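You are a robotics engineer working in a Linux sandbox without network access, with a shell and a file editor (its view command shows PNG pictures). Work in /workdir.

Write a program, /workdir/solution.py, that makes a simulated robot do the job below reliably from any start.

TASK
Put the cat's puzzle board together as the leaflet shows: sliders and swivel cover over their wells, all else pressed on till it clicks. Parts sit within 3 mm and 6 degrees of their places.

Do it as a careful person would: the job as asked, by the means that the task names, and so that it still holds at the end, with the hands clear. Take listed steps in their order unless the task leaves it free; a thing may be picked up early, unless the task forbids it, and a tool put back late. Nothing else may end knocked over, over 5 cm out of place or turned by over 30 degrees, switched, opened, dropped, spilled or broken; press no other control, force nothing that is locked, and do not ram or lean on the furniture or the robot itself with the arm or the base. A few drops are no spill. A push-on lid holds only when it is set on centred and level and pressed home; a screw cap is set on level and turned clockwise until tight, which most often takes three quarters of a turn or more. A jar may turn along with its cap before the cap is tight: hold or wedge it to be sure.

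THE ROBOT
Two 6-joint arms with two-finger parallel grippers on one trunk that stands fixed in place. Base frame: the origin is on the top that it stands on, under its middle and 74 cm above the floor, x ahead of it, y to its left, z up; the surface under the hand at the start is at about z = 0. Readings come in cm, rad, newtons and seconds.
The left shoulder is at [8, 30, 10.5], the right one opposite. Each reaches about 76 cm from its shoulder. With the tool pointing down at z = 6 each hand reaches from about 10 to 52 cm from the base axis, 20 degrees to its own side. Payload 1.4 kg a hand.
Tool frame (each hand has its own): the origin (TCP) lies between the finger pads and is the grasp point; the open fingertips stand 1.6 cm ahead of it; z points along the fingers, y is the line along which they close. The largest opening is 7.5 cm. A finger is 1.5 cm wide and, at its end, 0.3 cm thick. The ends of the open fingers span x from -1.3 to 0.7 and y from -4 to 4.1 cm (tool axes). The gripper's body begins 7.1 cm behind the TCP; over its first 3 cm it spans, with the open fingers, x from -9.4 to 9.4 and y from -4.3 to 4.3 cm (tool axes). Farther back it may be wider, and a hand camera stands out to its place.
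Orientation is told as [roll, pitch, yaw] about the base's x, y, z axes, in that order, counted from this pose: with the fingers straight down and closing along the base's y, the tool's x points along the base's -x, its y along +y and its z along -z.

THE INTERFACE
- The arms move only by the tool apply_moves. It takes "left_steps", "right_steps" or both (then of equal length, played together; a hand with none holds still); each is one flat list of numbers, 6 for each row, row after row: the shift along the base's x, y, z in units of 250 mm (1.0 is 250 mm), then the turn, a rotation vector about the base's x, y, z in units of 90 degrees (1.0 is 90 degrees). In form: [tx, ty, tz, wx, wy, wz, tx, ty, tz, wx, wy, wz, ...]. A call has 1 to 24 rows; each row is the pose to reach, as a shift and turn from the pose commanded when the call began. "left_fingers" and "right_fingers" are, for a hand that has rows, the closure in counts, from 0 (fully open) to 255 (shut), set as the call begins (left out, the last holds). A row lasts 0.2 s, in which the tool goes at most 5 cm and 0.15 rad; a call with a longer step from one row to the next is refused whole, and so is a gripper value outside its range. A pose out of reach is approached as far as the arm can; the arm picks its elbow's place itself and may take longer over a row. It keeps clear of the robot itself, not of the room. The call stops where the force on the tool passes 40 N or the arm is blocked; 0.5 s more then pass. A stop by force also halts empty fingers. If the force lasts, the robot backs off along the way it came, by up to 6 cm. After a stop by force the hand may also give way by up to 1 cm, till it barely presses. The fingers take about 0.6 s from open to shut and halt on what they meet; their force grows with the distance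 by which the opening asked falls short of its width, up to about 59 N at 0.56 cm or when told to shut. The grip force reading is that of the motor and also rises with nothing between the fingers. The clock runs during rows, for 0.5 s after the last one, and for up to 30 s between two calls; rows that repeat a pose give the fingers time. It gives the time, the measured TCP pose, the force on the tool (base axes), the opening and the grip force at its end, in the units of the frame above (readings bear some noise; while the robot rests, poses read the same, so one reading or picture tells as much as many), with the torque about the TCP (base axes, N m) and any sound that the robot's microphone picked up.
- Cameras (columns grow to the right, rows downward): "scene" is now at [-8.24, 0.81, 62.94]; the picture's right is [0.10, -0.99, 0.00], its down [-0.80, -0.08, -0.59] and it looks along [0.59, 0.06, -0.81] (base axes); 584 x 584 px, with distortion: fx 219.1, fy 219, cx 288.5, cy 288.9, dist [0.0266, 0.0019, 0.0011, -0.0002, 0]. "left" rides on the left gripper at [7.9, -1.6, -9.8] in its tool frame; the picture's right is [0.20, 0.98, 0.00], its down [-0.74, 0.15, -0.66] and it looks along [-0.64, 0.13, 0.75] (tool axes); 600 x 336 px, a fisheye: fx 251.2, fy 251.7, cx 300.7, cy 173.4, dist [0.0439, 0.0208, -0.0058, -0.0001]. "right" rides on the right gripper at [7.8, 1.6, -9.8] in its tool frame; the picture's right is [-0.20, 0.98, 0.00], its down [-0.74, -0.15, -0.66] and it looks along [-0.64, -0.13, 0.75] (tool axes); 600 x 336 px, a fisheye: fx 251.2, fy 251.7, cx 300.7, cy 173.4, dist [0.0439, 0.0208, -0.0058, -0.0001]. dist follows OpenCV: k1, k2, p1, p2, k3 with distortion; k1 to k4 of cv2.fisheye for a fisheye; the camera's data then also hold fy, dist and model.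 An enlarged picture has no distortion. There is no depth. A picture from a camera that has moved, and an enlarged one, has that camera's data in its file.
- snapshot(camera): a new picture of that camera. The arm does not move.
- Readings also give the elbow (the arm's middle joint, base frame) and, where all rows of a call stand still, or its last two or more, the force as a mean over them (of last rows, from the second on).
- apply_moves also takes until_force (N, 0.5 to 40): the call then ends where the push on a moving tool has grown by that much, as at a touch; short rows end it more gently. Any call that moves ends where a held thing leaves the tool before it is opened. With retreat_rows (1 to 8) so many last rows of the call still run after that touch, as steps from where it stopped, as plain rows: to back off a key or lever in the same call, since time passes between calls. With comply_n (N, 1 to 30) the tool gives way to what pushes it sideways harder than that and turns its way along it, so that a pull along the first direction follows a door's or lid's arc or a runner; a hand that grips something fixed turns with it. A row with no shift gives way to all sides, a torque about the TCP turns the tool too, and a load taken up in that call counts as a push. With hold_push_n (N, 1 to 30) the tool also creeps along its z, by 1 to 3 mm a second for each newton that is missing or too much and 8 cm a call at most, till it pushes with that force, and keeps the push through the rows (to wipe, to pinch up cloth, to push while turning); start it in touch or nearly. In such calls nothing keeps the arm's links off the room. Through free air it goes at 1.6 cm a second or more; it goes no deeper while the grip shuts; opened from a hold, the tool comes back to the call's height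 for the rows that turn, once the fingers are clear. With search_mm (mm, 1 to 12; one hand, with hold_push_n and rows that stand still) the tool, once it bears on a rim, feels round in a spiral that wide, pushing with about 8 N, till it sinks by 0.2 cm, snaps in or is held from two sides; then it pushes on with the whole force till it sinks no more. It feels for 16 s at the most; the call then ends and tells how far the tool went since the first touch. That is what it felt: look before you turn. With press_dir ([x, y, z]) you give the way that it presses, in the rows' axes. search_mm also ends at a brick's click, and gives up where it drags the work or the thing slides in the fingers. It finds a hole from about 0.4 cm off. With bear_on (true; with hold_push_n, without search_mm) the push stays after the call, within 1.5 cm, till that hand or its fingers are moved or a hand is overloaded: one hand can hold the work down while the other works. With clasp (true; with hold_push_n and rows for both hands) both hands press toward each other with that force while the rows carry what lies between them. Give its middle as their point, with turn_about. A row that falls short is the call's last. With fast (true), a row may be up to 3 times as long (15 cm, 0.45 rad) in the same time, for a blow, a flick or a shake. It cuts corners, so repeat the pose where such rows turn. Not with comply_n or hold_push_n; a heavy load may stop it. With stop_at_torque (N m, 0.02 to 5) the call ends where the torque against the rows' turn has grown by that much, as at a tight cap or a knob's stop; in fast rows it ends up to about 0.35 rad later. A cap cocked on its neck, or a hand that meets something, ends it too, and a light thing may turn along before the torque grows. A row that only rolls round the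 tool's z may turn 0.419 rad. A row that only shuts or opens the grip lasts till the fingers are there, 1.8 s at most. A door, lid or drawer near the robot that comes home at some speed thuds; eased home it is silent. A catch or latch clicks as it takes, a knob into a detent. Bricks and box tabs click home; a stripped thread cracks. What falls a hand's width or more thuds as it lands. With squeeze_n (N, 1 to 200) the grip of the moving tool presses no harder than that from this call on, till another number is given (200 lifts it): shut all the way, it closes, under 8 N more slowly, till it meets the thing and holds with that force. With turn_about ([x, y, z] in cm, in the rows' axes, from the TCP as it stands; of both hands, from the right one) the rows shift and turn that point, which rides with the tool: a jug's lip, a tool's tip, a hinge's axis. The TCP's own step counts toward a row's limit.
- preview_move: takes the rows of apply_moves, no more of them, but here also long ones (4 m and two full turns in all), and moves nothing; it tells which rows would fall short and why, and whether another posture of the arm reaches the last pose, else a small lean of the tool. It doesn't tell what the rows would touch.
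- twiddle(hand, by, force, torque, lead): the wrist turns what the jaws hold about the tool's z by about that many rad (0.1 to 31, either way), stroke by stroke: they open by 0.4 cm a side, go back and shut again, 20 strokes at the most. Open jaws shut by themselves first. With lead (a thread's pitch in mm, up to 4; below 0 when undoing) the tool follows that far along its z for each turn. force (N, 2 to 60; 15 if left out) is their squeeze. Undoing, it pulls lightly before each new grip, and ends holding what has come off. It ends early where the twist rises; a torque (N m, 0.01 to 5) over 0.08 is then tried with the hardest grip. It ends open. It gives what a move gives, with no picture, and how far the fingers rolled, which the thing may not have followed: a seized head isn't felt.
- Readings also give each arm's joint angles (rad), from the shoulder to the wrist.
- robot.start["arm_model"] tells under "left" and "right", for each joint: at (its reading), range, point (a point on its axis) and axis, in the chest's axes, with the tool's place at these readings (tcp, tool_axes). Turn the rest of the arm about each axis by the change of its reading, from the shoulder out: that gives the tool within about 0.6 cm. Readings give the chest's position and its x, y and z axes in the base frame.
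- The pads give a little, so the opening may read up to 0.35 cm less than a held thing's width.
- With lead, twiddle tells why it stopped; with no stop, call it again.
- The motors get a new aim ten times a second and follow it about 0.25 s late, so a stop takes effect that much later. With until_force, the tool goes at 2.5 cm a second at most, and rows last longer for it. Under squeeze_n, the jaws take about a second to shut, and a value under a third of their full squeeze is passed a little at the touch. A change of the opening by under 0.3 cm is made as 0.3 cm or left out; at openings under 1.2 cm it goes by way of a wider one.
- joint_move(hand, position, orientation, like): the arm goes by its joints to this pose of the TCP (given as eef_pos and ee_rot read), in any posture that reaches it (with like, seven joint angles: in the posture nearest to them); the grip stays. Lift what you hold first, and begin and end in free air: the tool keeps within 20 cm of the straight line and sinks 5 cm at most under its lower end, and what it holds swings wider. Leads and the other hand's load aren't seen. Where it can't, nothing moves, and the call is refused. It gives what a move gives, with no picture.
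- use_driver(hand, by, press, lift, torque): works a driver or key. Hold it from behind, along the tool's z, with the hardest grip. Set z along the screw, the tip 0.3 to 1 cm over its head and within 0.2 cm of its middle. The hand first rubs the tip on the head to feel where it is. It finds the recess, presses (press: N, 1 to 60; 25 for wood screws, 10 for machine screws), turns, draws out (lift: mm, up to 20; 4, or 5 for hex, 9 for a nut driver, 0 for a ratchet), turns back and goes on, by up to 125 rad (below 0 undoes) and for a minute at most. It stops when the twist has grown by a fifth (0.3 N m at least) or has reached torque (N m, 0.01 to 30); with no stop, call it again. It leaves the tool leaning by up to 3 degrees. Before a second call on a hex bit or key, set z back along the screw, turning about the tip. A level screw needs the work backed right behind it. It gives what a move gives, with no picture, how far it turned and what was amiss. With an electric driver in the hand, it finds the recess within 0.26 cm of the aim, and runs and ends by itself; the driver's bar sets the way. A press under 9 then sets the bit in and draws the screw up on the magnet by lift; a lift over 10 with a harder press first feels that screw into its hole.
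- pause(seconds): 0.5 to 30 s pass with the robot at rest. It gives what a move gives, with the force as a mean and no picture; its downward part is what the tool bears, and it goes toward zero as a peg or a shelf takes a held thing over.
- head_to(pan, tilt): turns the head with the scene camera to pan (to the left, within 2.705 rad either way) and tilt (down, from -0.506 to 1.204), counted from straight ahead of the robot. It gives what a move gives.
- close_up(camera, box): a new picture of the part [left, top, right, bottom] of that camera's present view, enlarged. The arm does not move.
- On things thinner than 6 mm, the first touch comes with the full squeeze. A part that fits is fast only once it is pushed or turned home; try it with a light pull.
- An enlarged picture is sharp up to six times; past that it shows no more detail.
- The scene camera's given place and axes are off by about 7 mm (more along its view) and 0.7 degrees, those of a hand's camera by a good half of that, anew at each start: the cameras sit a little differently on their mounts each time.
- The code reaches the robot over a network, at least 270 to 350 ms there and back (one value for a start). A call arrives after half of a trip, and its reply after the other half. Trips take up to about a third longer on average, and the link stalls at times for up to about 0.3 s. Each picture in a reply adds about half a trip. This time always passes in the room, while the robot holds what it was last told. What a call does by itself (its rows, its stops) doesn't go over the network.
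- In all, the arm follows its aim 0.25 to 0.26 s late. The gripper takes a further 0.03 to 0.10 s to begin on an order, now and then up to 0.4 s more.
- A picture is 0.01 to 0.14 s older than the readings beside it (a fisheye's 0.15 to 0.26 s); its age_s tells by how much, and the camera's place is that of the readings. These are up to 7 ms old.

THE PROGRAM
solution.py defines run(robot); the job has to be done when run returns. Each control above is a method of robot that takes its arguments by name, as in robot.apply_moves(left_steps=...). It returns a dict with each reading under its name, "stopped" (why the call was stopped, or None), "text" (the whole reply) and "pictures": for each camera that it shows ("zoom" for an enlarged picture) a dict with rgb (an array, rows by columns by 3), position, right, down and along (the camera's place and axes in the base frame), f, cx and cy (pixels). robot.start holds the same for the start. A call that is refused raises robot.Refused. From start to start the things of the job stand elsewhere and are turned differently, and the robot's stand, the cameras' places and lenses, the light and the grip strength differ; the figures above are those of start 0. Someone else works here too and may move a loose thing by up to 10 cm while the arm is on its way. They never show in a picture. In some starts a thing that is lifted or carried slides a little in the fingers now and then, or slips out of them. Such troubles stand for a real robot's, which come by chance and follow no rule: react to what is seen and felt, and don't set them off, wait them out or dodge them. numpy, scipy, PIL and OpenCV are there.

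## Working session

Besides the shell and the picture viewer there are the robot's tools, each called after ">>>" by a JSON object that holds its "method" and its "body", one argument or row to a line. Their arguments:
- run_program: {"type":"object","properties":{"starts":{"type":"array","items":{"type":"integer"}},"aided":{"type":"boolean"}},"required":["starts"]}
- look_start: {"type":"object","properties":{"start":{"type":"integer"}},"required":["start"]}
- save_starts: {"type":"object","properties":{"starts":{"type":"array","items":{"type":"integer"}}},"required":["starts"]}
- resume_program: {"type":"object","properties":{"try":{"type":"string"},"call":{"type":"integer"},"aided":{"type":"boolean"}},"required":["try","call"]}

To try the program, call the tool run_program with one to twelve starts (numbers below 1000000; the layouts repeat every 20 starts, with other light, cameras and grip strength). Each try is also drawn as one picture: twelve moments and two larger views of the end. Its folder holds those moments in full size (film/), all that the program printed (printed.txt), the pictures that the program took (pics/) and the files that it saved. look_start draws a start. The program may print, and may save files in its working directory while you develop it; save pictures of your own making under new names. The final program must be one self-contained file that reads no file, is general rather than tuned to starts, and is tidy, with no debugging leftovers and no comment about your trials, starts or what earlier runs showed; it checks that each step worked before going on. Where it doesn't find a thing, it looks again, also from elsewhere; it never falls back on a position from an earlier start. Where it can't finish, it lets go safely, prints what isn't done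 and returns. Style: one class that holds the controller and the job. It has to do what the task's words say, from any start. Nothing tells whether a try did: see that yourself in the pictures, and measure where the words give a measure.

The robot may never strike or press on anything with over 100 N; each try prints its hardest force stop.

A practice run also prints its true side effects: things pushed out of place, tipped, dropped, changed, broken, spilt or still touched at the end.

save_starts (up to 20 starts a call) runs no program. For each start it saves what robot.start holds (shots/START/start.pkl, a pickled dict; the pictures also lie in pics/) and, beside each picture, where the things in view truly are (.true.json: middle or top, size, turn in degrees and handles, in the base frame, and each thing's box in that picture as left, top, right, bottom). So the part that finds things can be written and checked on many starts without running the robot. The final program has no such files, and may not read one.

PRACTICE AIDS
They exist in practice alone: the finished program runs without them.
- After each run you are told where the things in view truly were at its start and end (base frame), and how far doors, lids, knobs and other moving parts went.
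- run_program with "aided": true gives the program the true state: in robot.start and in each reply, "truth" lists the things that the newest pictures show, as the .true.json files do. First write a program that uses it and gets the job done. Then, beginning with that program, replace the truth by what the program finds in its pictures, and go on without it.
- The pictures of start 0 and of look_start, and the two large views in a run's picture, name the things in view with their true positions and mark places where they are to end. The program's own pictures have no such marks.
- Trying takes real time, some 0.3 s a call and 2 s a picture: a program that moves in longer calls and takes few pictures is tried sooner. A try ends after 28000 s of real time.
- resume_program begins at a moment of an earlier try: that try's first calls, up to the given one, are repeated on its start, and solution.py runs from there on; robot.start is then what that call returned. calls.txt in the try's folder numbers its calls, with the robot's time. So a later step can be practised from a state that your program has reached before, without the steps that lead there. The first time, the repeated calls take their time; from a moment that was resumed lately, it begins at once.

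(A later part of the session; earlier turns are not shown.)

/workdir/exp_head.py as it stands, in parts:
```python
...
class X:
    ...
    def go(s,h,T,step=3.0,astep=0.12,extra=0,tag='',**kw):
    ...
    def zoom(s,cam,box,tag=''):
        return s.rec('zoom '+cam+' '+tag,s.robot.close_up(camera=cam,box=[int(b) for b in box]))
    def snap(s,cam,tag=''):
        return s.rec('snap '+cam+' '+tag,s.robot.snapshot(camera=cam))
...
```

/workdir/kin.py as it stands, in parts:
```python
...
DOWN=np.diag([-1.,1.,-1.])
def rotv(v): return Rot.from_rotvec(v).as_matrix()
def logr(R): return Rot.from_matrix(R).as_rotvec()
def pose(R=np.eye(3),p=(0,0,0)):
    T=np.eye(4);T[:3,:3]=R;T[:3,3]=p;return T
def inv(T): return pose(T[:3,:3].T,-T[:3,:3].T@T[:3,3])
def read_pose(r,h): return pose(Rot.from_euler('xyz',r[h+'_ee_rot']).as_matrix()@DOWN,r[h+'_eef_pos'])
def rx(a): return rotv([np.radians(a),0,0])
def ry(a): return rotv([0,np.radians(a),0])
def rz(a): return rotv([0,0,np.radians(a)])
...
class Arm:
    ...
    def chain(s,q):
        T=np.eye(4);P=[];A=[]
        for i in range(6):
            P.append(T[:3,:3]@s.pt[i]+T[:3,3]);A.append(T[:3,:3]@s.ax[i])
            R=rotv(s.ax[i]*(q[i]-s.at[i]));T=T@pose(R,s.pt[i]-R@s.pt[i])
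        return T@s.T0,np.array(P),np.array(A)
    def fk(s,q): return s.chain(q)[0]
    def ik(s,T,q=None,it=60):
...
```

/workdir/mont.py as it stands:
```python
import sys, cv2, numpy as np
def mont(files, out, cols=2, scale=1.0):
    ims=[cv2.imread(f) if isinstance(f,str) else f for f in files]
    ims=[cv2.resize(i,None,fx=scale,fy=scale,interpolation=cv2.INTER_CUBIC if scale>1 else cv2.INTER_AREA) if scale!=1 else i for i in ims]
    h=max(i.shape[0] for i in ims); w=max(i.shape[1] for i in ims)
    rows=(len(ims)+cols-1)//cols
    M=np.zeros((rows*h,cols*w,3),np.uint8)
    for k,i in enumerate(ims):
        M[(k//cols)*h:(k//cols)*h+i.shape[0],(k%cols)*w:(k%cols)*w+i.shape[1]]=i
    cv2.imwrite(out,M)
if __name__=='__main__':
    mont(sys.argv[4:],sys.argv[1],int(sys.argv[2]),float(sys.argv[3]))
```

View /workdir/v/a.png

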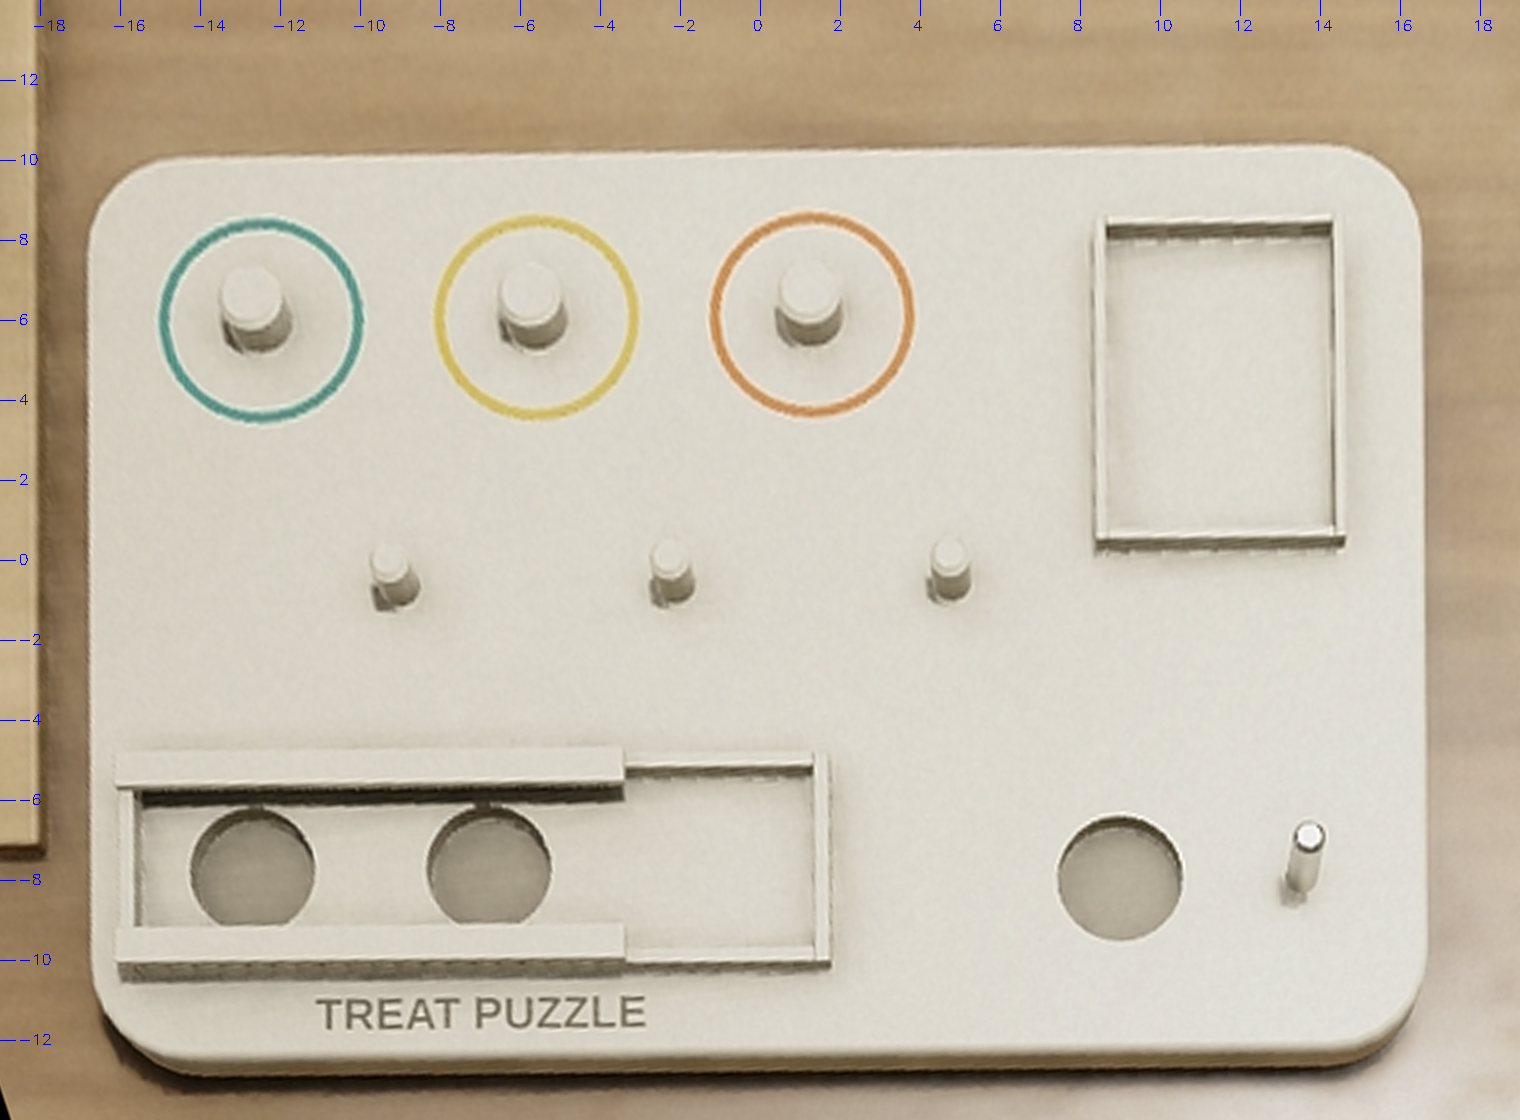

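```bash
cd /workdir; cat > vis0.py <<'EOF'
import cv2, json, pickle, glob, os, numpy as np
from types import SimpleNamespace as NS
from kin import *
np.set_printoptions(precision=2,suppress=True,linewidth=170)
def make_view(pic):
    R=np.column_stack([pic['right'],pic['down'],pic['along']]);u,_,v=np.linalg.svd(R)
    return NS(rgb=pic['rgb'],T=pose(u@v,pic['position']),f=np.array([pic['f'],pic.get('fy',pic['f'])]),c=np.array([pic['cx'],pic['cy']]),dist=pic.get('dist'),model=pic.get('model'))
def load_pic(p):
    p=p[:-4] if p.endswith('.png') else p
    c=json.load(open(p+'.json'));c['rgb']=cv2.imread(p+'.png')[...,::-1].copy();return c
def tf(T,P): return P@T[:3,:3].T+T[:3,3]
def project(v,C):
    if v.model=='fisheye':
        r=np.hypot(C[:,0],C[:,1])+1e-9;t=np.arctan2(r,C[:,2]);k=v.dist
        xy=C[:,:2]*(t*(1+t**2*(k[0]+t**2*(k[1]+t**2*(k[2]+t**2*k[3]))))/r)[:,None]
    else:
        xy=C[:,:2]/np.maximum(C[:,2:],1e-3)
        if v.model:
            k1,k2,p1,p2,k3=v.dist;x,y=xy.T;r=x*x+y*y;g=1+r*(k1+r*(k2+r*k3))
            xy=np.c_[x*g+2*p1*x*y+p2*(r+2*x*x),y*g+p1*(r+2*y*y)+2*p2*x*y]
    return xy*v.f+v.c
def twist(x): return pose(rotv(x[3:]),x[:3])
def sample(im,uv):
    return cv2.remap(im,uv[...,0].astype('f'),uv[...,1].astype('f'),cv2.INTER_LINEAR,borderMode=cv2.BORDER_REPLICATE)
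def rectify(v,TCB,u0,u1,v0,v1,s=40,z=0):
    u,w=np.meshgrid(np.arange(u0,u1,1/s),np.arange(v1,v0,-1/s))
    uv=project(v,tf(TCB,np.c_[u.ravel(),w.ravel(),np.full(u.size,z)])).reshape(*u.shape,2)
    return cv2.remap(v.rgb,uv[...,0].astype('f'),uv[...,1].astype('f'),cv2.INTER_CUBIC)
def run_views(d):
    log=pickle.load(open(d+'/log.pkl','rb'));files=sorted(f for f in glob.glob(d+'/pics/*.png') if not os.path.basename(f).startswith('000'))
    out=[];last=None;k=0
    for tag,r,p in log:
        if p:
            v=make_view(load_pic(files[k]));v.file=files[k];k+=1;v.cam=tag.split()[1];v.r=last;v.tag=tag;v.reply=r;out.append(v)
        elif 'left_eef_pos' in r:last=r
    return out
EOF
cat > ba0.py <<'EOF'
from vis0 import *
from scipy.optimize import least_squares
V=run_views('runs/005_start14')
TB=pose(rz(-88),[29.8,0.4,1.7])
def circ(c,r,z=0,n=40):
    a=np.linspace(0,2*np.pi,n,endpoint=False);return np.c_[c[0]+r*np.cos(a),c[1]+r*np.sin(a),np.full(n,z)]
ims=[]
for v in V:
    if v.model and len(ims)<9 and int(os.path.basename(v.file)[:3])%3==0:
        im=v.rgb[...,::-1].copy();T=inv(v.T)@TB
        P=np.vstack([circ((u,7.2),2.5) for u in(-12.6,-5.6,1.4)]+[circ(c,1.6) for c in((-12.85,-6.8),(-6.85,-6.8),(9.2,-7.1))])
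        for p in project(v,tf(T,P)):cv2.circle(im,tuple(int(a) for a in p),1,(0,0,255),-1)
        ims.append(im)
from mont import mont
mont(ims,'v/a.png',3)
EOF
ls runs/005_start14; python3 ba0.py
```

```text
calls.txt
film
film.png
log.pkl
pics
printed.txt
solution.py
```

View /workdir/v/a.png

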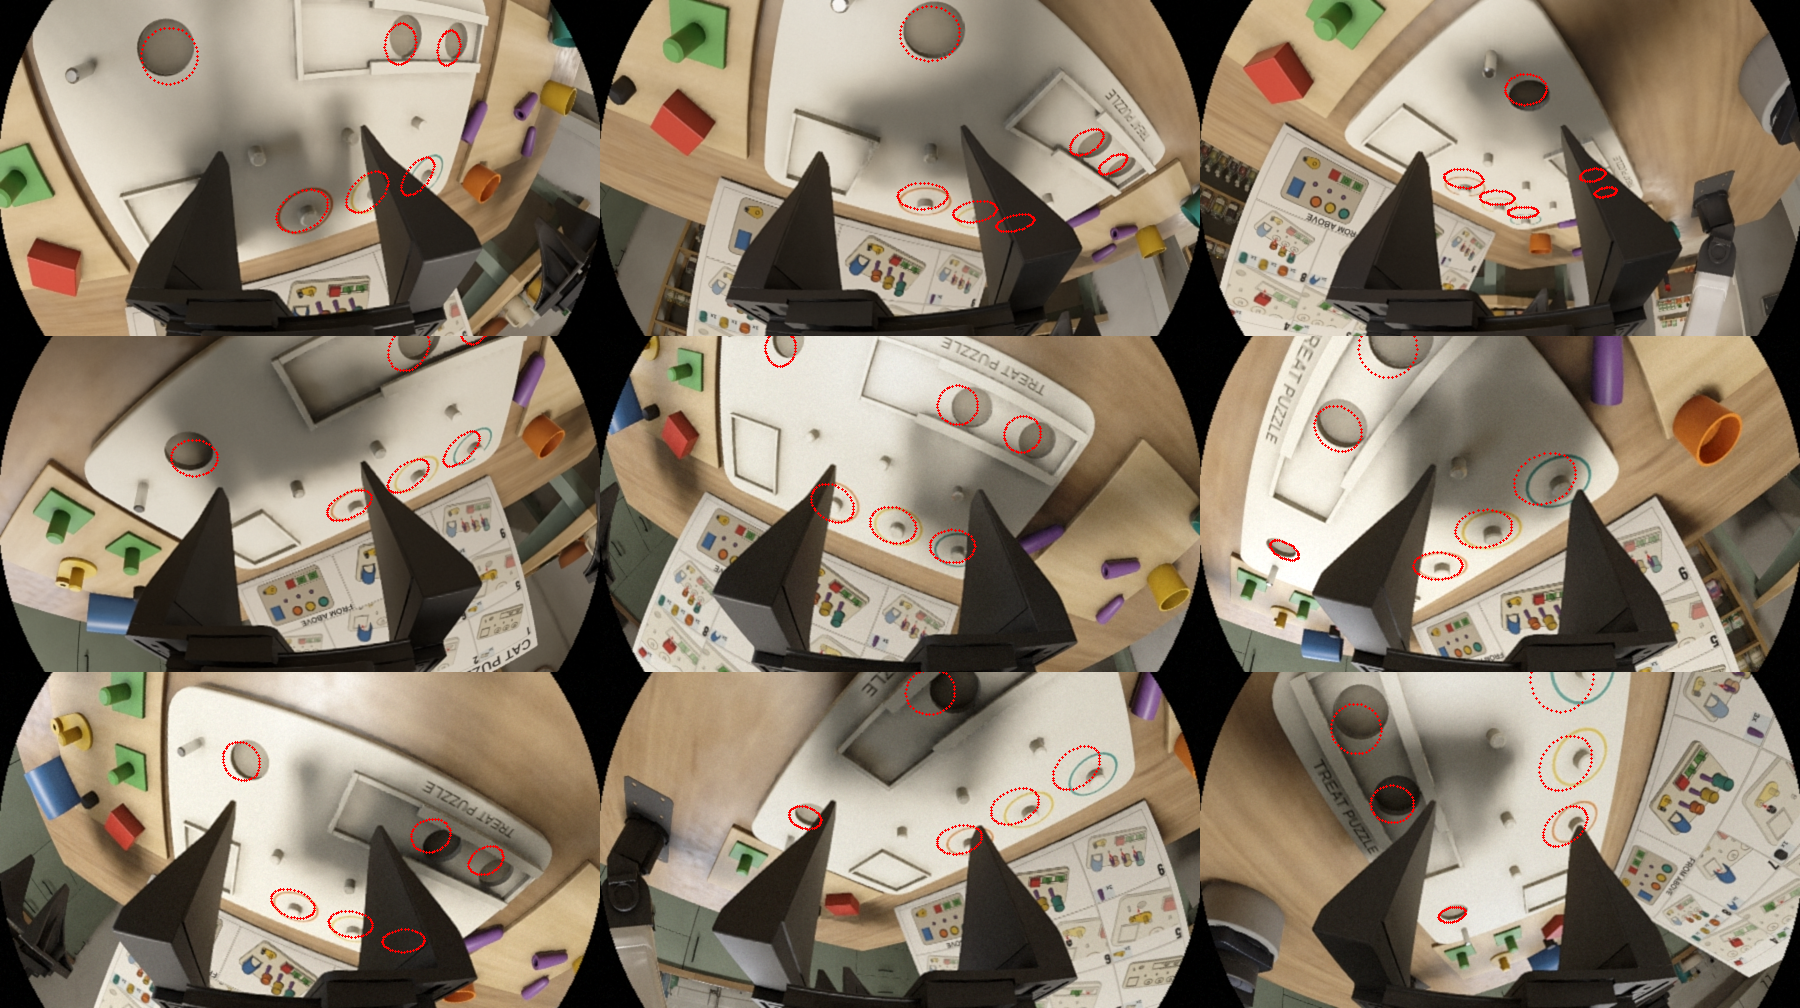

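```bash
cd /workdir; cat > ba1.py <<'EOF'
from vis0 import *
from scipy.optimize import least_squares
from scipy.spatial import ConvexHull
V=run_views('runs/005_start14')
TB=pose(rz(-88),[29.8,0.4,1.7])
par=dict(ru=-5.6,rd=7.0,rv=7.2,rr=2.5,w1u=-12.85,w2u=-6.85,wv=-6.8,wr=1.6,w3u=9.2,w3v=-7.1,w3r=1.6,hu=16.85,hv=11.35,cr=2.2)
def circ(c,r,z=0,n=48):
    a=np.linspace(0,2*np.pi,n,endpoint=False);N=np.c_[np.cos(a),np.sin(a),0*a]
    return np.array([*c,z])+r*N,N
def model(p):
    L=[(*circ((p['ru']+k*p['rd'],p['rv']),p['rr']),0) for k in(-1,0,1)]
    L+=[(*circ((p['w1u'],p['wv']),p['wr'],n=32),1),(*circ((p['w2u'],p['wv']),p['wr'],n=32),1),(*circ((p['w3u'],p['w3v']),p['w3r'],n=32),1)]
    for s in(-1,1):
        t=np.linspace(-14,14,40);L.append((np.c_[t,0*t+s*p['hv'],0*t-0.03],np.tile([0,s,0.],(40,1)),2))
        t=np.linspace(-8.5,8.5,25);L.append((np.c_[0*t+s*p['hu'],t,0*t-0.03],np.tile([s,0,0.],(25,1)),2))
    return np.vstack([l[0] for l in L]),np.vstack([l[1] for l in L]),np.concatenate([np.full(len(l[0]),l[2]) for l in L])
def normals(v,T,P,N):
    uv=project(v,tf(T,P));t=project(v,tf(T,P+0.02*np.cross([0,0,1],N)))-uv;o=project(v,tf(T,P+0.02*N))-uv
    n=np.c_[t[:,1],-t[:,0]];n/=np.linalg.norm(n,axis=1)[:,None]+1e-12;n*=np.sign((n*o).sum(1))[:,None];return uv,n,(n*o).sum(1)/0.02
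def prep(v):
    v.im=cv2.GaussianBlur(v.rgb.astype('f'),(0,0),0.7);g=np.log(v.im+10)
    v.L=g.mean(2);v.warm=g[...,0]-g[...,2];v.mn=np.minimum(g[...,0],g[...,2])
    mask=np.zeros(v.L.shape,np.uint8)
    return v
def fingermask(v,V):
    same=[w for w in V if w.cam==v.cam and w.model==v.model]
    m=np.percentile([w.rgb.mean(2) for w in same],90,axis=0)<(105 if v.model else 90)
    m=cv2.morphologyEx(m.astype(np.uint8),cv2.MORPH_OPEN,np.ones((3,3)))
    m[:3]=1;m[-3:]=1;m[:,:3]=1;m[:,-3:]=1
    return cv2.dilate(m,np.ones((11,11))).astype('f')
def coarse(v,T):
    P,N,K=model(par);uv,n,sc=normals(v,T,P,N);z=v.f[0]/251
    ring=cv2.GaussianBlur(np.clip((cv2.medianBlur(np.uint8(np.clip((v.mn-v.L)*-200+60,0,255)),1).astype('f')-cv2.medianBlur(np.uint8(np.clip((v.mn-v.L)*-200+60,0,255)),15))/30,0,1),(0,0),2*z)*(v.bad<.5)
    Lb=cv2.GaussianBlur(v.L,(0,0),1.5*z);Wb=cv2.GaussianBlur(v.warm,(0,0),1.5*z)
    J=np.stack([(project(v,tf(twist(d*1e-4)@T,P))-uv)/1e-4 for d in np.eye(6)],-1)
    mu=np.zeros(6);C=np.diag([.5,.5,.5,.03,.03,.03])**2;rng=np.random.default_rng(0)
    for it in range(8):
        D=rng.multivariate_normal(mu,C,1500);p=uv+np.einsum('nij,kj->kni',J,D)
        ok=sample(v.bad,p)<.5
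        s=np.where(K==0,3*sample(ring,p),np.where(K==1,np.clip((sample(Lb,p+3*z*n)-sample(Lb,p-3*z*n))*4,-1,1),np.clip((sample(Wb,p+3*z*n)-sample(Wb,p-3*z*n))*4,-1,1)))
        b=D[np.argsort(-(s*ok).sum(1))[:60]];mu=b.mean(0);C=np.cov(b.T)*1.5
    return twist(mu)@T
def measure(v,T,R):
    P,N,K=model(par);uv,n,sc=normals(v,T,P,N);s=np.arange(-R-3,R+3.01,0.5)
    t=np.c_[-n[:,1],n[:,0]]
    pr=sum(sample(v.im,uv[:,None]+s[None,:,None]*n[:,None]+k*t[:,None]) for k in(-1,0,1))/3
    g=np.log(pr+10);lum=pr.mean(2)
    d=lambda a,k:(np.roll(a,-k,1)-np.roll(a,k,1))
    mn=np.minimum(pr[...,0],pr[...,2]);k=4 if v.model else 6
    r0=(np.minimum(np.roll(mn,k,1),np.roll(mn,-k,1))-mn+0.5*(np.roll(mn,k,1)+np.roll(mn,-k,1)-2*mn))/(mn.mean(1)[:,None]+10)
    r1=d(lum,1)/(lum.mean(1)[:,None]+10)*2
    r2=-d(pr[...,2],1)/(pr[...,2].mean(1)[:,None]+10)*2
    r=np.where(K[:,None]==0,r0,np.where(K[:,None]==1,r1,r2))[:,6:-6];s=s[6:-6]
    i=np.clip(r.argmax(1),1,len(s)-2);a=np.arange(len(i));y0,y1,y2=r[a,i-1],r[a,i],r[a,i+1]
    off=s[i]+0.5*np.clip(0.5*(y0-y2)/(y0-2*y1+y2-1e-9),-1,1)
    eye=inv(T)[:3,3]
    ok=(y1>0.08)&(y1>=y0)&(y1>=y2)&(sample(v.bad,uv[None])[0]<.5)&(tf(T,P)[:,2]>1)
    ok&=(K!=2)|(((P-eye)*N).sum(1)>2)
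    ok&=(K!=1)|(np.abs(P[:,1]-par['wv'])<0.9)|(P[:,0]>0)
    return np.flatnonzero(ok),(uv+off[:,None]*n)[ok],n[ok]
def fit(v,T,R):
    i,tg,n=measure(v,T,R);P=model(par)[0][i]
    f=lambda x:((project(v,tf(twist(x)@T,P))-tg)*n).sum(1)
    s=least_squares(lambda x:np.r_[f(x),x/[1,1,1,.05,.05,.05]*0.3],np.zeros(6),loss='cauchy',f_scale=max(.3,R/6));return twist(s.x)@T,f(s.x)
if __name__=='__main__':
    for v in V:
        prep(v);v.bad=fingermask(v,V)
        T=coarse(v,inv(v.T)@TB)
        for R in(6,4,2.5,2):T,r=fit(v,T,R*v.f[0]/251)
        v.TCB=T
    for it in range(3):
        keys=list(par);obs=[measure(v,v.TCB,2*v.f[0]/251) for v in V]
        def res(x):
            p=dict(zip(keys,x[:len(keys)]));P=model(p)[0]
            return np.concatenate([((project(v,tf(twist(x[len(keys)+6*k:][:6])@v.TCB,P[o[0]]))-o[1])*o[2]).sum(1) for k,(v,o) in enumerate(zip(V,obs))]+[[(p['hu']-16.85)*1e3]])
        s=least_squares(res,np.r_[[par[k] for k in keys],np.zeros(6*len(V))],loss='cauchy',f_scale=.3,max_nfev=8,x_scale='jac')
        par.update(zip(keys,s.x));
        for k,v in enumerate(V):v.TCB=twist(s.x[len(keys)+6*k:][:6])@v.TCB
        print({k:round(float(x),3) for k,x in par.items()},np.median(np.abs(s.fun)))
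    for v in V:
        T,r=fit(v,v.TCB,2*v.f[0]/251);Tt=TB@inv(v.TCB);E=inv(read_pose(v.r,v.cam));tool=Tt@inv(v.T)@inv(E)
        print(v.file[-13:],len(r),'%.2f'%np.median(np.abs(r)),'dp',tool[:3,3]-inv(E)[:3,3],'dR',np.degrees(logr(Tt[:3,:3]@v.T[:3,:3].T)),'tool axes',np.degrees(logr((E@tool)[:3,:3])))
    pickle.dump((par,[v.TCB for v in V]),open('ba1.pkl','wb'))
EOF
time python3 ba1.py
```

```text
{'ru': -5.544, 'rd': 6.979, 'rv': 7.179, 'rr': 2.456, 'w1u': -12.804, 'w2u': -6.816, 'wv': -6.763, 'wr': 1.574, 'w3u': 9.165, 'w3v': -7.133, 'w3r': 1.57, 'hu': 16.85, 'hv': 11.38, 'cr': 2.2} 0.10350496777690747
{'ru': -5.455, 'rd': 6.964, 'rv': 7.17, 'rr': 2.45, 'w1u': -12.707, 'w2u': -6.737, 'wv': -6.75, 'wr': 1.571, 'w3u': 9.167, 'w3v': -7.143, 'w3r': 1.567, 'hu': 16.85, 'hv': 11.364, 'cr': 2.2} 0.06868012929642829
{'ru': -5.48, 'rd': 6.976, 'rv': 7.184, 'rr': 2.455, 'w1u': -12.74, 'w2u': -6.763, 'wv': -6.764, 'wr': 1.574, 'w3u': 9.166, 'w3v': -7.157, 'w3r': 1.57, 'hu': 16.866, 'hv': 11.385, 'cr': -8508.568} 0.06379497971539524
002_right.png 200 0.07 dp [ 0.08 -0.19 -0.93] dR [-1.25  0.89 -0.25] tool axes [-1.1   1.08 -0.15]
005_right.png 252 0.08 dp [-0.45 -0.24 -0.63] dR [-1.42  1.35 -0.7 ] tool axes [-1.76  0.62  0.92]
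007_right.png 242 0.08 dp [ 0.45  0.09 -0.6 ] dR [-1.06  0.76 -0.68] tool axes [0.47 1.15 0.78]
010_right.png 160 0.04 dp [ 0.1  -0.1  -0.83] dR [-1.28  0.46 -0.39] tool axes [-0.07  1.4   0.18]
/011_zoom.png 129 0.08 dp [ 0.11 -0.1  -0.84] dR [-1.38  0.45 -0.54] tool axes [-0.02  1.52  0.31]
013_right.png 189 0.06 dp [-0.27 -0.33 -0.81] dR [-1.42  1.36 -0.67] tool axes [-1.92  0.63  0.49]
016_right.png 172 0.07 dp [ 0.53  0.32 -0.51] dR [-0.87  0.68 -0.57] tool axes [0.63 0.87 0.64]
018_right.png 217 0.06 dp [ 0.69  0.18 -0.52] dR [-1.24  0.75 -0.92] tool axes [0.99 0.59 1.26]
021_right.png 172 0.08 dp [ 0.48  0.17 -0.64] dR [-0.78  0.67 -0.59] tool axes [0.27 1.06 0.47]
/022_zoom.png 136 0.09 dp [ 0.47  0.14 -0.67] dR [-0.84  0.61 -0.63] tool axes [0.36 1.05 0.49]
024_right.png 197 0.11 dp [ 0.23  0.06 -0.61] dR [-0.9   1.08 -0.57] tool axes [-0.44  1.32  0.62]
027_right.png 214 0.05 dp [ 1.09 -0.28 -0.68] dR [-1.16  0.08 -0.7 ] tool axes [ 1.29 -0.28  0.32]
029_right.png 213 0.05 dp [ 0.87 -0.11 -0.68] dR [-1.08  0.14 -0.55] tool axes [1.13 0.39 0.25]
032_right.png 258 0.06 dp [ 0.9  -0.27 -0.85] dR [-1.62  0.17 -0.66] tool axes [ 1.52 -0.69  0.54]
/033_zoom.png 195 0.09 dp [ 0.89 -0.27 -0.89] dR [-1.63  0.27 -0.66] tool axes [ 1.58 -0.61  0.57]
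035_right.png 209 0.05 dp [ 1.12 -0.44 -0.75] dR [-1.33  0.21 -0.69] tool axes [ 1.31 -0.71  0.28]
038_right.png 216 0.06 dp [ 1.1  -0.29 -0.74] dR [-1.34  0.16 -0.79] tool axes [ 1.42 -0.49  0.45]
040_right.png 210 0.05 dp [ 0.19  0.03 -0.71] dR [-1.03  0.82 -0.61] tool axes [-0.18  1.34  0.53]
043_right.png 187 0.04 dp [ 0.97 -0.24 -1.03] dR [-2.03  0.04 -0.7 ] tool axes [ 1.54 -0.87  1.22]
/044_zoom.png 98 0.13 dp [ 0.94 -0.25 -1.07] dR [-2.06 -0.02 -0.74] tool axes [ 1.53 -0.93  1.26]
/048_left.png 205 0.05 dp [ 0.35 -0.72 -0.82] dR [-0.85 -1.68  1.76] tool axes [ 1.17 -1.84 -1.38]
/050_left.png 207 0.05 dp [-0.17 -1.17 -0.83] dR [-1.55 -1.1   1.67] tool axes [-0.24 -1.98 -1.57]
/053_left.png 195 0.05 dp [-0.66 -1.23 -0.62] dR [-2.02 -1.04  1.09] tool axes [-1.14 -1.86 -1.26]
/055_left.png 220 0.08 dp [-0.01 -1.1  -0.65] dR [-1.34 -1.4   1.44] tool axes [ 0.36 -2.11 -1.12]
/056_zoom.png 147 0.09 dp [-0.03 -1.11 -0.66] dR [-1.33 -1.35  1.38] tool axes [ 0.38 -2.05 -1.07]
/059_left.png 211 0.06 dp [ 0.24 -0.58 -0.81] dR [-0.7  -1.44  1.49] tool axes [ 1.54 -1.25 -0.91]
/062_left.png 241 0.05 dp [-0.49 -1.05 -0.48] dR [-1.89 -1.14  1.28] tool axes [-1.31 -1.79 -1.26]
/064_left.png 173 0.06 dp [-0.91 -0.61 -1.12] dR [-1.87 -0.42  1.69] tool axes [-1.5  -0.88 -1.87]
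/067_left.png 208 0.04 dp [-0.5  -1.17 -0.97] dR [-1.5  -1.27  1.64] tool axes [-0.8  -2.04 -1.31]
/068_zoom.png 108 0.11 dp [-0.54 -1.17 -1.  ] dR [-1.44 -1.27  1.58] tool axes [-0.82 -1.98 -1.26]
/070_left.png 254 0.04 dp [-0.62 -0.81 -1.06] dR [-2.28 -1.03  1.44] tool axes [-1.02 -1.6  -2.17]
/073_left.png 181 0.07 dp [-0.5  -1.2  -0.53] dR [-1.73 -1.43  1.33] tool axes [-1.19 -2.08 -1.04]
/075_left.png 249 0.07 dp [-0.27 -0.94 -0.98] dR [-1.8  -1.71  1.44] tool axes [-0.38 -2.19 -1.82]
/078_left.png 194 0.06 dp [ 0.37 -0.75 -0.84] dR [-0.91 -1.26  1.75] tool axes [ 1.02 -1.58 -1.4 ]
/079_zoom.png 163 0.09 dp [ 0.34 -0.78 -0.83] dR [-1.01 -1.23  1.69] tool axes [ 1.11 -1.52 -1.35]
/082_left.png 212 0.07 dp [-0.78 -0.82 -1.08] dR [-2.33 -0.35  1.17] tool axes [-1.19 -1.22 -2.  ]
/084_left.png 203 0.04 dp [-0.44 -1.22 -0.93] dR [-1.76 -1.15  1.33] tool axes [-0.26 -2.   -1.46]
/087_left.png 231 0.05 dp [-0.86 -0.88 -0.98] dR [-2.19 -0.76  1.13] tool axes [-1.41 -1.37 -1.67]
/089_left.png 246 0.06 dp [-0.84 -1.1  -0.69] dR [-1.94 -1.    1.22] tool axes [-1.58 -1.58 -1.11]
/090_zoom.png 166 0.10 dp [-0.86 -1.09 -0.72] dR [-1.85 -0.99  1.16] tool axes [-1.54 -1.51 -1.05]
real	0m19.528s
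user	0m23.359s
sys	0m1.166s
```

```bash
cd /workdir; cat > cal0.py <<'EOF'
from vis0 import *
import ba1
from scipy.optimize import least_squares
V=ba1.V;_,TC=pickle.load(open('ba1.pkl','rb'))
st=pickle.load(open('shots/14/start.pkl','rb'))
log=pickle.load(open('runs/005_start14/log.pkl','rb'))
for v,T in zip(V,TC):T[:3,3]*=1.0034;v.TCB=T
def torques(a,q):
    F,P,A=a.chain(q)
    masses=[(1,(P[1]+P[2])/2,1.4),(2,(P[2]+P[3])/2,1.0),(3,P[3]*.5+P[4]*.5,.45),(4,P[5],.4),(5,tf(F,np.array([[-4.3,0,-9.]]))[0],.7)]
    return np.array([sum(m*9.81*np.cross((c-P[j])/100,[0,0,-1])@A[j] for k,c,m in masses if k>=j) for j in range(6)])
data={}
for h in('right','left'):
    a=Arm(st,h);L=[];qp=a.at
    for v in V:
        if v.cam==h and v.model:
            q=np.array(v.r[h+'_joint angles'])[J];Tr=read_pose(v.r,h)
            if not L:print('fk err',(a.fk(q)-Tr)[:3,3])
            L.append((q,Tr,v.T,v.TCB,torques(a,q),np.sign(q-qp)));qp=q
    data[h]=(a,L)
print(np.array([l[4] for l in data['left'][1]][:5]))
def run(use):
    def res(x):
        TB=twist(np.r_[x[:3],0,0,0])@ba1.TB@pose(rz(x[3]));out=[x[:4]/[.03,.03,.5,.3]*.03]
        for k,(h,(a,L)) in enumerate(data.items()):
            p=x[4+36*k:][:36]
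            for q,Tr,Tc,TCB,tau,sg in L:
                dq=p[:6]+use[0]*p[12:18]*tau+use[1]*p[18:24]*np.tanh(tau/0.05)+use[2]*p[24:30]*sg
                T=twist(use[3]*p[30:36])@a.fk(q+dq)@inv(a.fk(q))@Tc@twist(p[6:12])
                E=inv(T)@TB@inv(TCB);out.append(np.r_[E[:3,3]+np.cross(logr(E[:3,:3]),[0,0,13]),logr(E[:3,:3])*10])
            out.append(0.03*p/np.r_[[.03]*6,[.3]*3,[.01]*3,[.01]*6,[.01]*6,[.01]*6,[.5]*3,[.02]*3])
        return np.concatenate(out)
    s=least_squares(res,np.zeros(76));r=s.fun[4:].reshape(2,-1)[:,:96].reshape(2,16,6)
    print(use,'base',s.x[:4],'rms',np.sqrt((r**2).mean(1)).round(3).tolist())
    for k in range(2):
        p=s.x[4+36*k:][:36];print('  off',np.degrees(p[:6]),'cam',p[6:9],np.degrees(p[9:12]),'\n  comp',np.degrees(p[12:18]),'play',np.degrees(p[18:24]),'dir',np.degrees(p[24:30]),'base',p[30:33],np.degrees(p[33:]))
for use in[(0,0,0,0),(1,0,0,0),(1,1,0,0),(1,1,1,0),(1,1,1,1)]:run(use)
EOF
time python3 cal0.py
```

```text
fk err [ 0.02 -0.    0.04]
fk err [ 0.07  0.01 -0.03]
[[ 0.    6.98  5.29  0.23  0.12 -0.  ]
 [ 0.    8.04  5.52  0.45  0.02 -0.  ]
 [ 0.    4.37  5.7   0.7  -0.03  0.  ]
 [ 0.    6.59  5.53  0.5   0.07 -0.  ]
 [ 0.    7.13  5.28  0.27  0.2  -0.  ]]
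(0, 0, 0, 0) base [ 0.05 -0.28  0.17 -1.55] rms [[0.068, 0.054, 0.049, 0.025, 0.018, 0.016], [0.06, 0.097, 0.059, 0.02, 0.029, 0.033]]
  off [-1.04  0.6  -0.08  1.23  0.58  1.27] cam [0.42 0.03 0.44] [-0.48  0.5   0.14] 
  comp [-0.  0.  0. -0. -0. -0.] play [-0. -0. -0.  0.  0. -0.] dir [-0.  0. -0. -0.  0. -0.] base [-0.  0. -0.] [-0. -0.  0.]
  off [ 0.88 -0.39  1.22 -2.19 -0.13  0.97] cam [-0.4  -0.08  0.57] [-0.76 -0.    0.21] 
  comp [0. 0. 0. 0. 0. 0.] play [0. 0. 0. 0. 0. 0.] dir [0. 0. 0. 0. 0. 0.] base [0. 0. 0.] [0. 0. 0.]
(1, 0, 0, 0) base [ 0.01 -0.12  0.14 -1.38] rms [[0.056, 0.046, 0.053, 0.023, 0.022, 0.017], [0.067, 0.056, 0.05, 0.035, 0.025, 0.022]]
  off [-0.81  0.91 -2.63  1.38  0.63  1.32] cam [ 0.42 -0.04  0.51] [-0.48  0.54  0.19] 
  comp [ 0.   -0.01  0.39  0.2   0.06  0.  ] play [ 0.  0.  0.  0. -0.  0.] dir [-0. -0. -0. -0.  0.  0.] base [ 0. -0. -0.] [-0.  0.  0.]
  off [ 0.77 -2.37  0.16 -2.21 -0.11  1.04] cam [-0.4  -0.12  0.71] [-0.53 -0.06  0.19] 
  comp [ 0.    0.19  0.3  -0.09  0.52 -0.  ] play [0. 0. 0. 0. 0. 0.] dir [0. 0. 0. 0. 0. 0.] base [0. 0. 0.] [0. 0. 0.]
(1, 1, 0, 0) base [ 0.02 -0.12  0.11 -1.4 ] rms [[0.053, 0.043, 0.048, 0.026, 0.024, 0.018], [0.066, 0.056, 0.045, 0.034, 0.026, 0.022]]
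  off [-0.8   0.89 -2.45  0.91  0.61  1.34] cam [ 0.42 -0.01  0.48] [-0.49  0.52  0.18] 
  comp [ 0.   -0.02  0.43 -0.03  0.93  0.  ] play [-0.    0.1  -0.27  0.42 -0.16  0.03] dir [ 0.  0.  0. -0.  0.  0.] base [-0.  0. -0.] [ 0. -0.  0.]
  off [ 0.76 -2.25  0.03 -1.99 -0.13  1.02] cam [-0.4  -0.15  0.76] [-0.49 -0.07  0.2 ] 
  comp [-0.    0.2   0.32 -0.02 -0.44 -0.  ] play [-0.   -0.25  0.   -0.21  0.2  -0.08] dir [0. 0. 0. 0. 0. 0.] base [0. 0. 0.] [0. 0. 0.]
(1, 1, 1, 0) base [ 0.02 -0.12 -0.02 -1.27] rms [[0.041, 0.032, 0.045, 0.021, 0.027, 0.023], [0.054, 0.046, 0.042, 0.032, 0.022, 0.021]]
  off [-0.84  1.11 -1.76  0.59  0.6   1.19] cam [0.44 0.04 0.39] [-0.49  0.58  0.18] 
  comp [-0.   -0.04  0.36  0.24  0.42  0.  ] play [-0.    0.12 -0.2   0.14 -0.13  0.05] dir [-0.1  -0.01 -0.02  0.07 -0.07  0.02] base [ 0. -0. -0.] [-0.  0.  0.]
  off [ 0.78 -2.04  0.32 -2.35 -0.07  1.15] cam [-0.41 -0.1   0.7 ] [-0.49 -0.07  0.16] 
  comp [ 0.    0.18  0.32 -0.18  0.09 -0.01] play [-0.   -0.23  0.04 -0.25  0.17 -0.14] dir [-0.08 -0.03 -0.04 -0.02  0.06 -0.01] base [0. 0. 0.] [0. 0. 0.]
(1, 1, 1, 1) base [-0.    0.    0.34 -0.18] rms [[0.031, 0.019, 0.024, 0.009, 0.014, 0.016], [0.024, 0.016, 0.019, 0.009, 0.006, 0.007]]
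  off [-0.58  0.25  0.33  1.21  0.02  1.31] cam [0.41 0.06 0.38] [-0.49  0.54  0.25] 
  comp [-0.    0.01 -0.1   0.41  0.18 -0.  ] play [-0.    0.03  0.04  0.3  -0.07 -0.04] dir [-0.07 -0.02 -0.01  0.03 -0.09 -0.01] base [ 0.51 -0.39 -0.34] [-0.42 -0.56  0.9 ]
  off [ 0.13 -0.17  0.57 -2.22 -0.94  1.06] cam [-0.37 -0.14  0.67] [-0.54 -0.03  0.14] 
  comp [ 0.    0.05  0.04  0.09 -0.08  0.  ] play [-0.   -0.02  0.06 -0.24  0.05  0.05] dir [-0.13 -0.01 -0.01  0.   -0.04 -0.01] base [-0.29  0.01 -0.  ] [ 0.39 -0.88  0.75]
real	0m21.434s
user	0m23.365s
sys	0m0.065s
```

```bash
cd /workdir
cat > t1.py <<'EOF'
from vis0 import *
import ba1
from mont import mont
V=ba1.V;_,TC=pickle.load(open('ba1.pkl','rb'))
for v,T in zip(V,TC):T[:3,3]*=1.0034;v.TCB=T
def show(v,u0,u1,v0,v1,s,z=0):
    im=rectify(v,v.TCB,u0,u1,v0,v1,s,z)[...,::-1].copy()
    for k in range(int(np.ceil(u0)),int(u1)+1):
        cv2.line(im,(int((k-u0)*s),0),(int((k-u0)*s),10),(255,0,0));cv2.putText(im,str(k),(int((k-u0)*s)-6,22),0,.4,(255,0,0))
    for k in range(int(np.ceil(v0)),int(v1)+1):
        cv2.line(im,(0,int((v1-k)*s)),(10,int((v1-k)*s)),(255,0,0));cv2.putText(im,str(k),(12,int((v1-k)*s)+4),0,.4,(255,0,0))
    cv2.putText(im,str(inv(v.TCB)[:3,3].round(1)),(40,50),0,.6,(0,0,255));return im
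Z=[v for v in V if not v.model]
mont([show(Z[i],-17,3,-10.5,-3,80) for i in(3,4)],'v/a.png',1)
EOF
python3 t1.py
```

```text
(no output)
```

View /workdir/v/a.png

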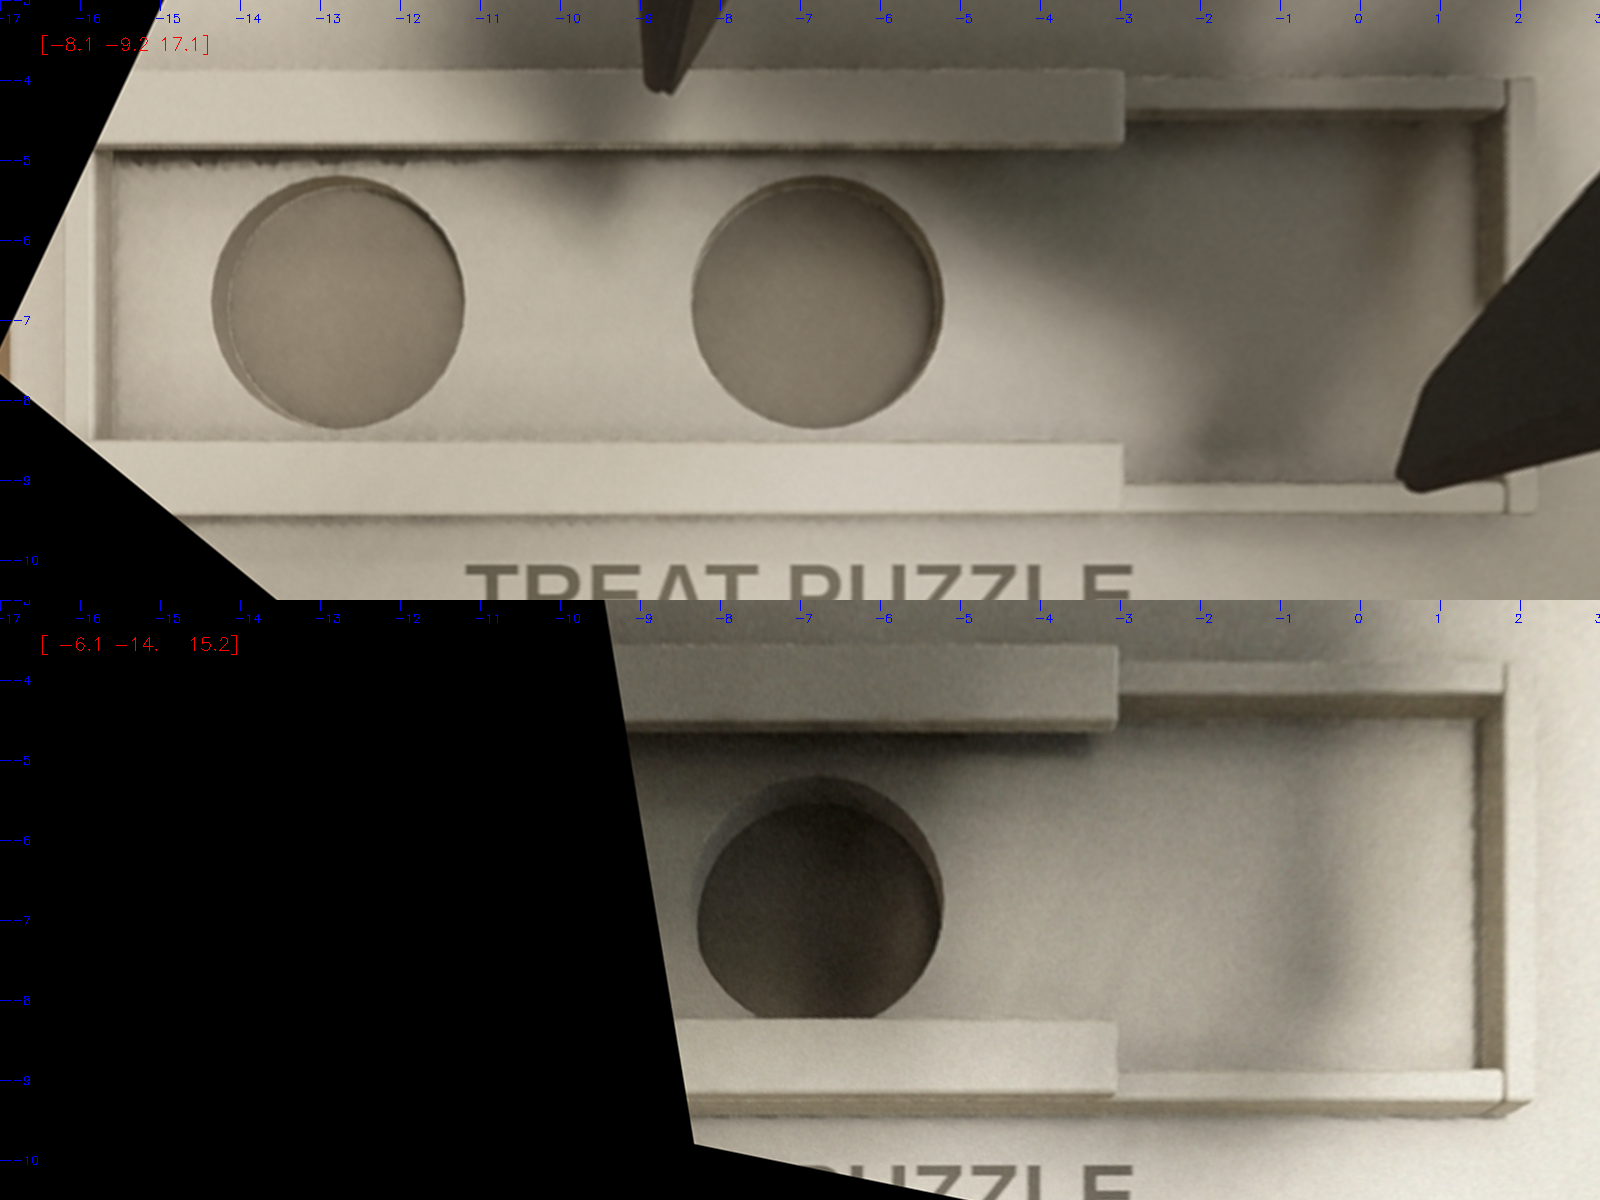

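```bash
cd /workdir; cat > e4.py <<'EOF'
def run(robot):
    x=X(robot);rng=np.random.default_rng(2)
    tr=robot.start['truth'];print(tr)
    B=np.array([t['centre'] for t in tr if t['name']=='cat puzzle base'][0])
    for h,sg in(('right',-1),('left',1)):
        home=x.cmd[h].copy();q=x.arm[h].at
        def aim(target,dist,want):
            best=None
            for k in range(300):
                b=np.degrees(np.arctan2(target[1]-30*sg,target[0]-6))
                R=rz(b)@ry(-rng.uniform(-5,30))@rx(rng.uniform(-15,15))@rz(want+rng.uniform(-30,30)*(1+k/100))@DOWN
                d=R@(np.array([-.64,-.13*-sg*-1,.75])*0+[-.40,0.13*sg,.9]);d/=np.linalg.norm(d)
                cam=np.array(target)-d*dist;T=pose(R,cam-R@[7.9,-1.6*sg,-9.8])
                if T[2,3]<9.5 or (T@[-9.4,0,-7,1])[0]>55 or T[0,3]>53:continue
                q1,e=x.arm[h].ik(T,q)
                if e<.05 and abs(q1[5])<1.9:return T
        for k,(off,roll) in enumerate([((-3,sg*6,0),0),((3,sg*3,0),50),((0,0,0),-50),((-4,sg*9,0),-20)]):
            T=aim(B+off,21,roll)
            if T is not None:x.go(h,T,extra=2);x.snap(h,'base')
        for f in(128,200,255,0):
            x.go(h,T,extra=4,**{h+'_fingers':f});x.zoom(h,[190,90,410,310],'fingers')
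        for t in tr:
            if 'board' in t['name'] or 'puzzle' in t['name'] or (t['centre'][1]-B[1])*sg<0:continue
            for roll in(-45,45):
                T=aim(t['centre'],21,roll)
                if T is None:continue
                x.go(h,T,extra=2)
                u=300;v=95
                x.zoom(h,[u-55,v-55,u+55,v+55],t['name'].replace(' ','_')+' '+str(t['centre']))
        x.go(h,home)
EOF
cat kin.py exp_head.py e4.py > solution.py
```

```text
(no output)
```

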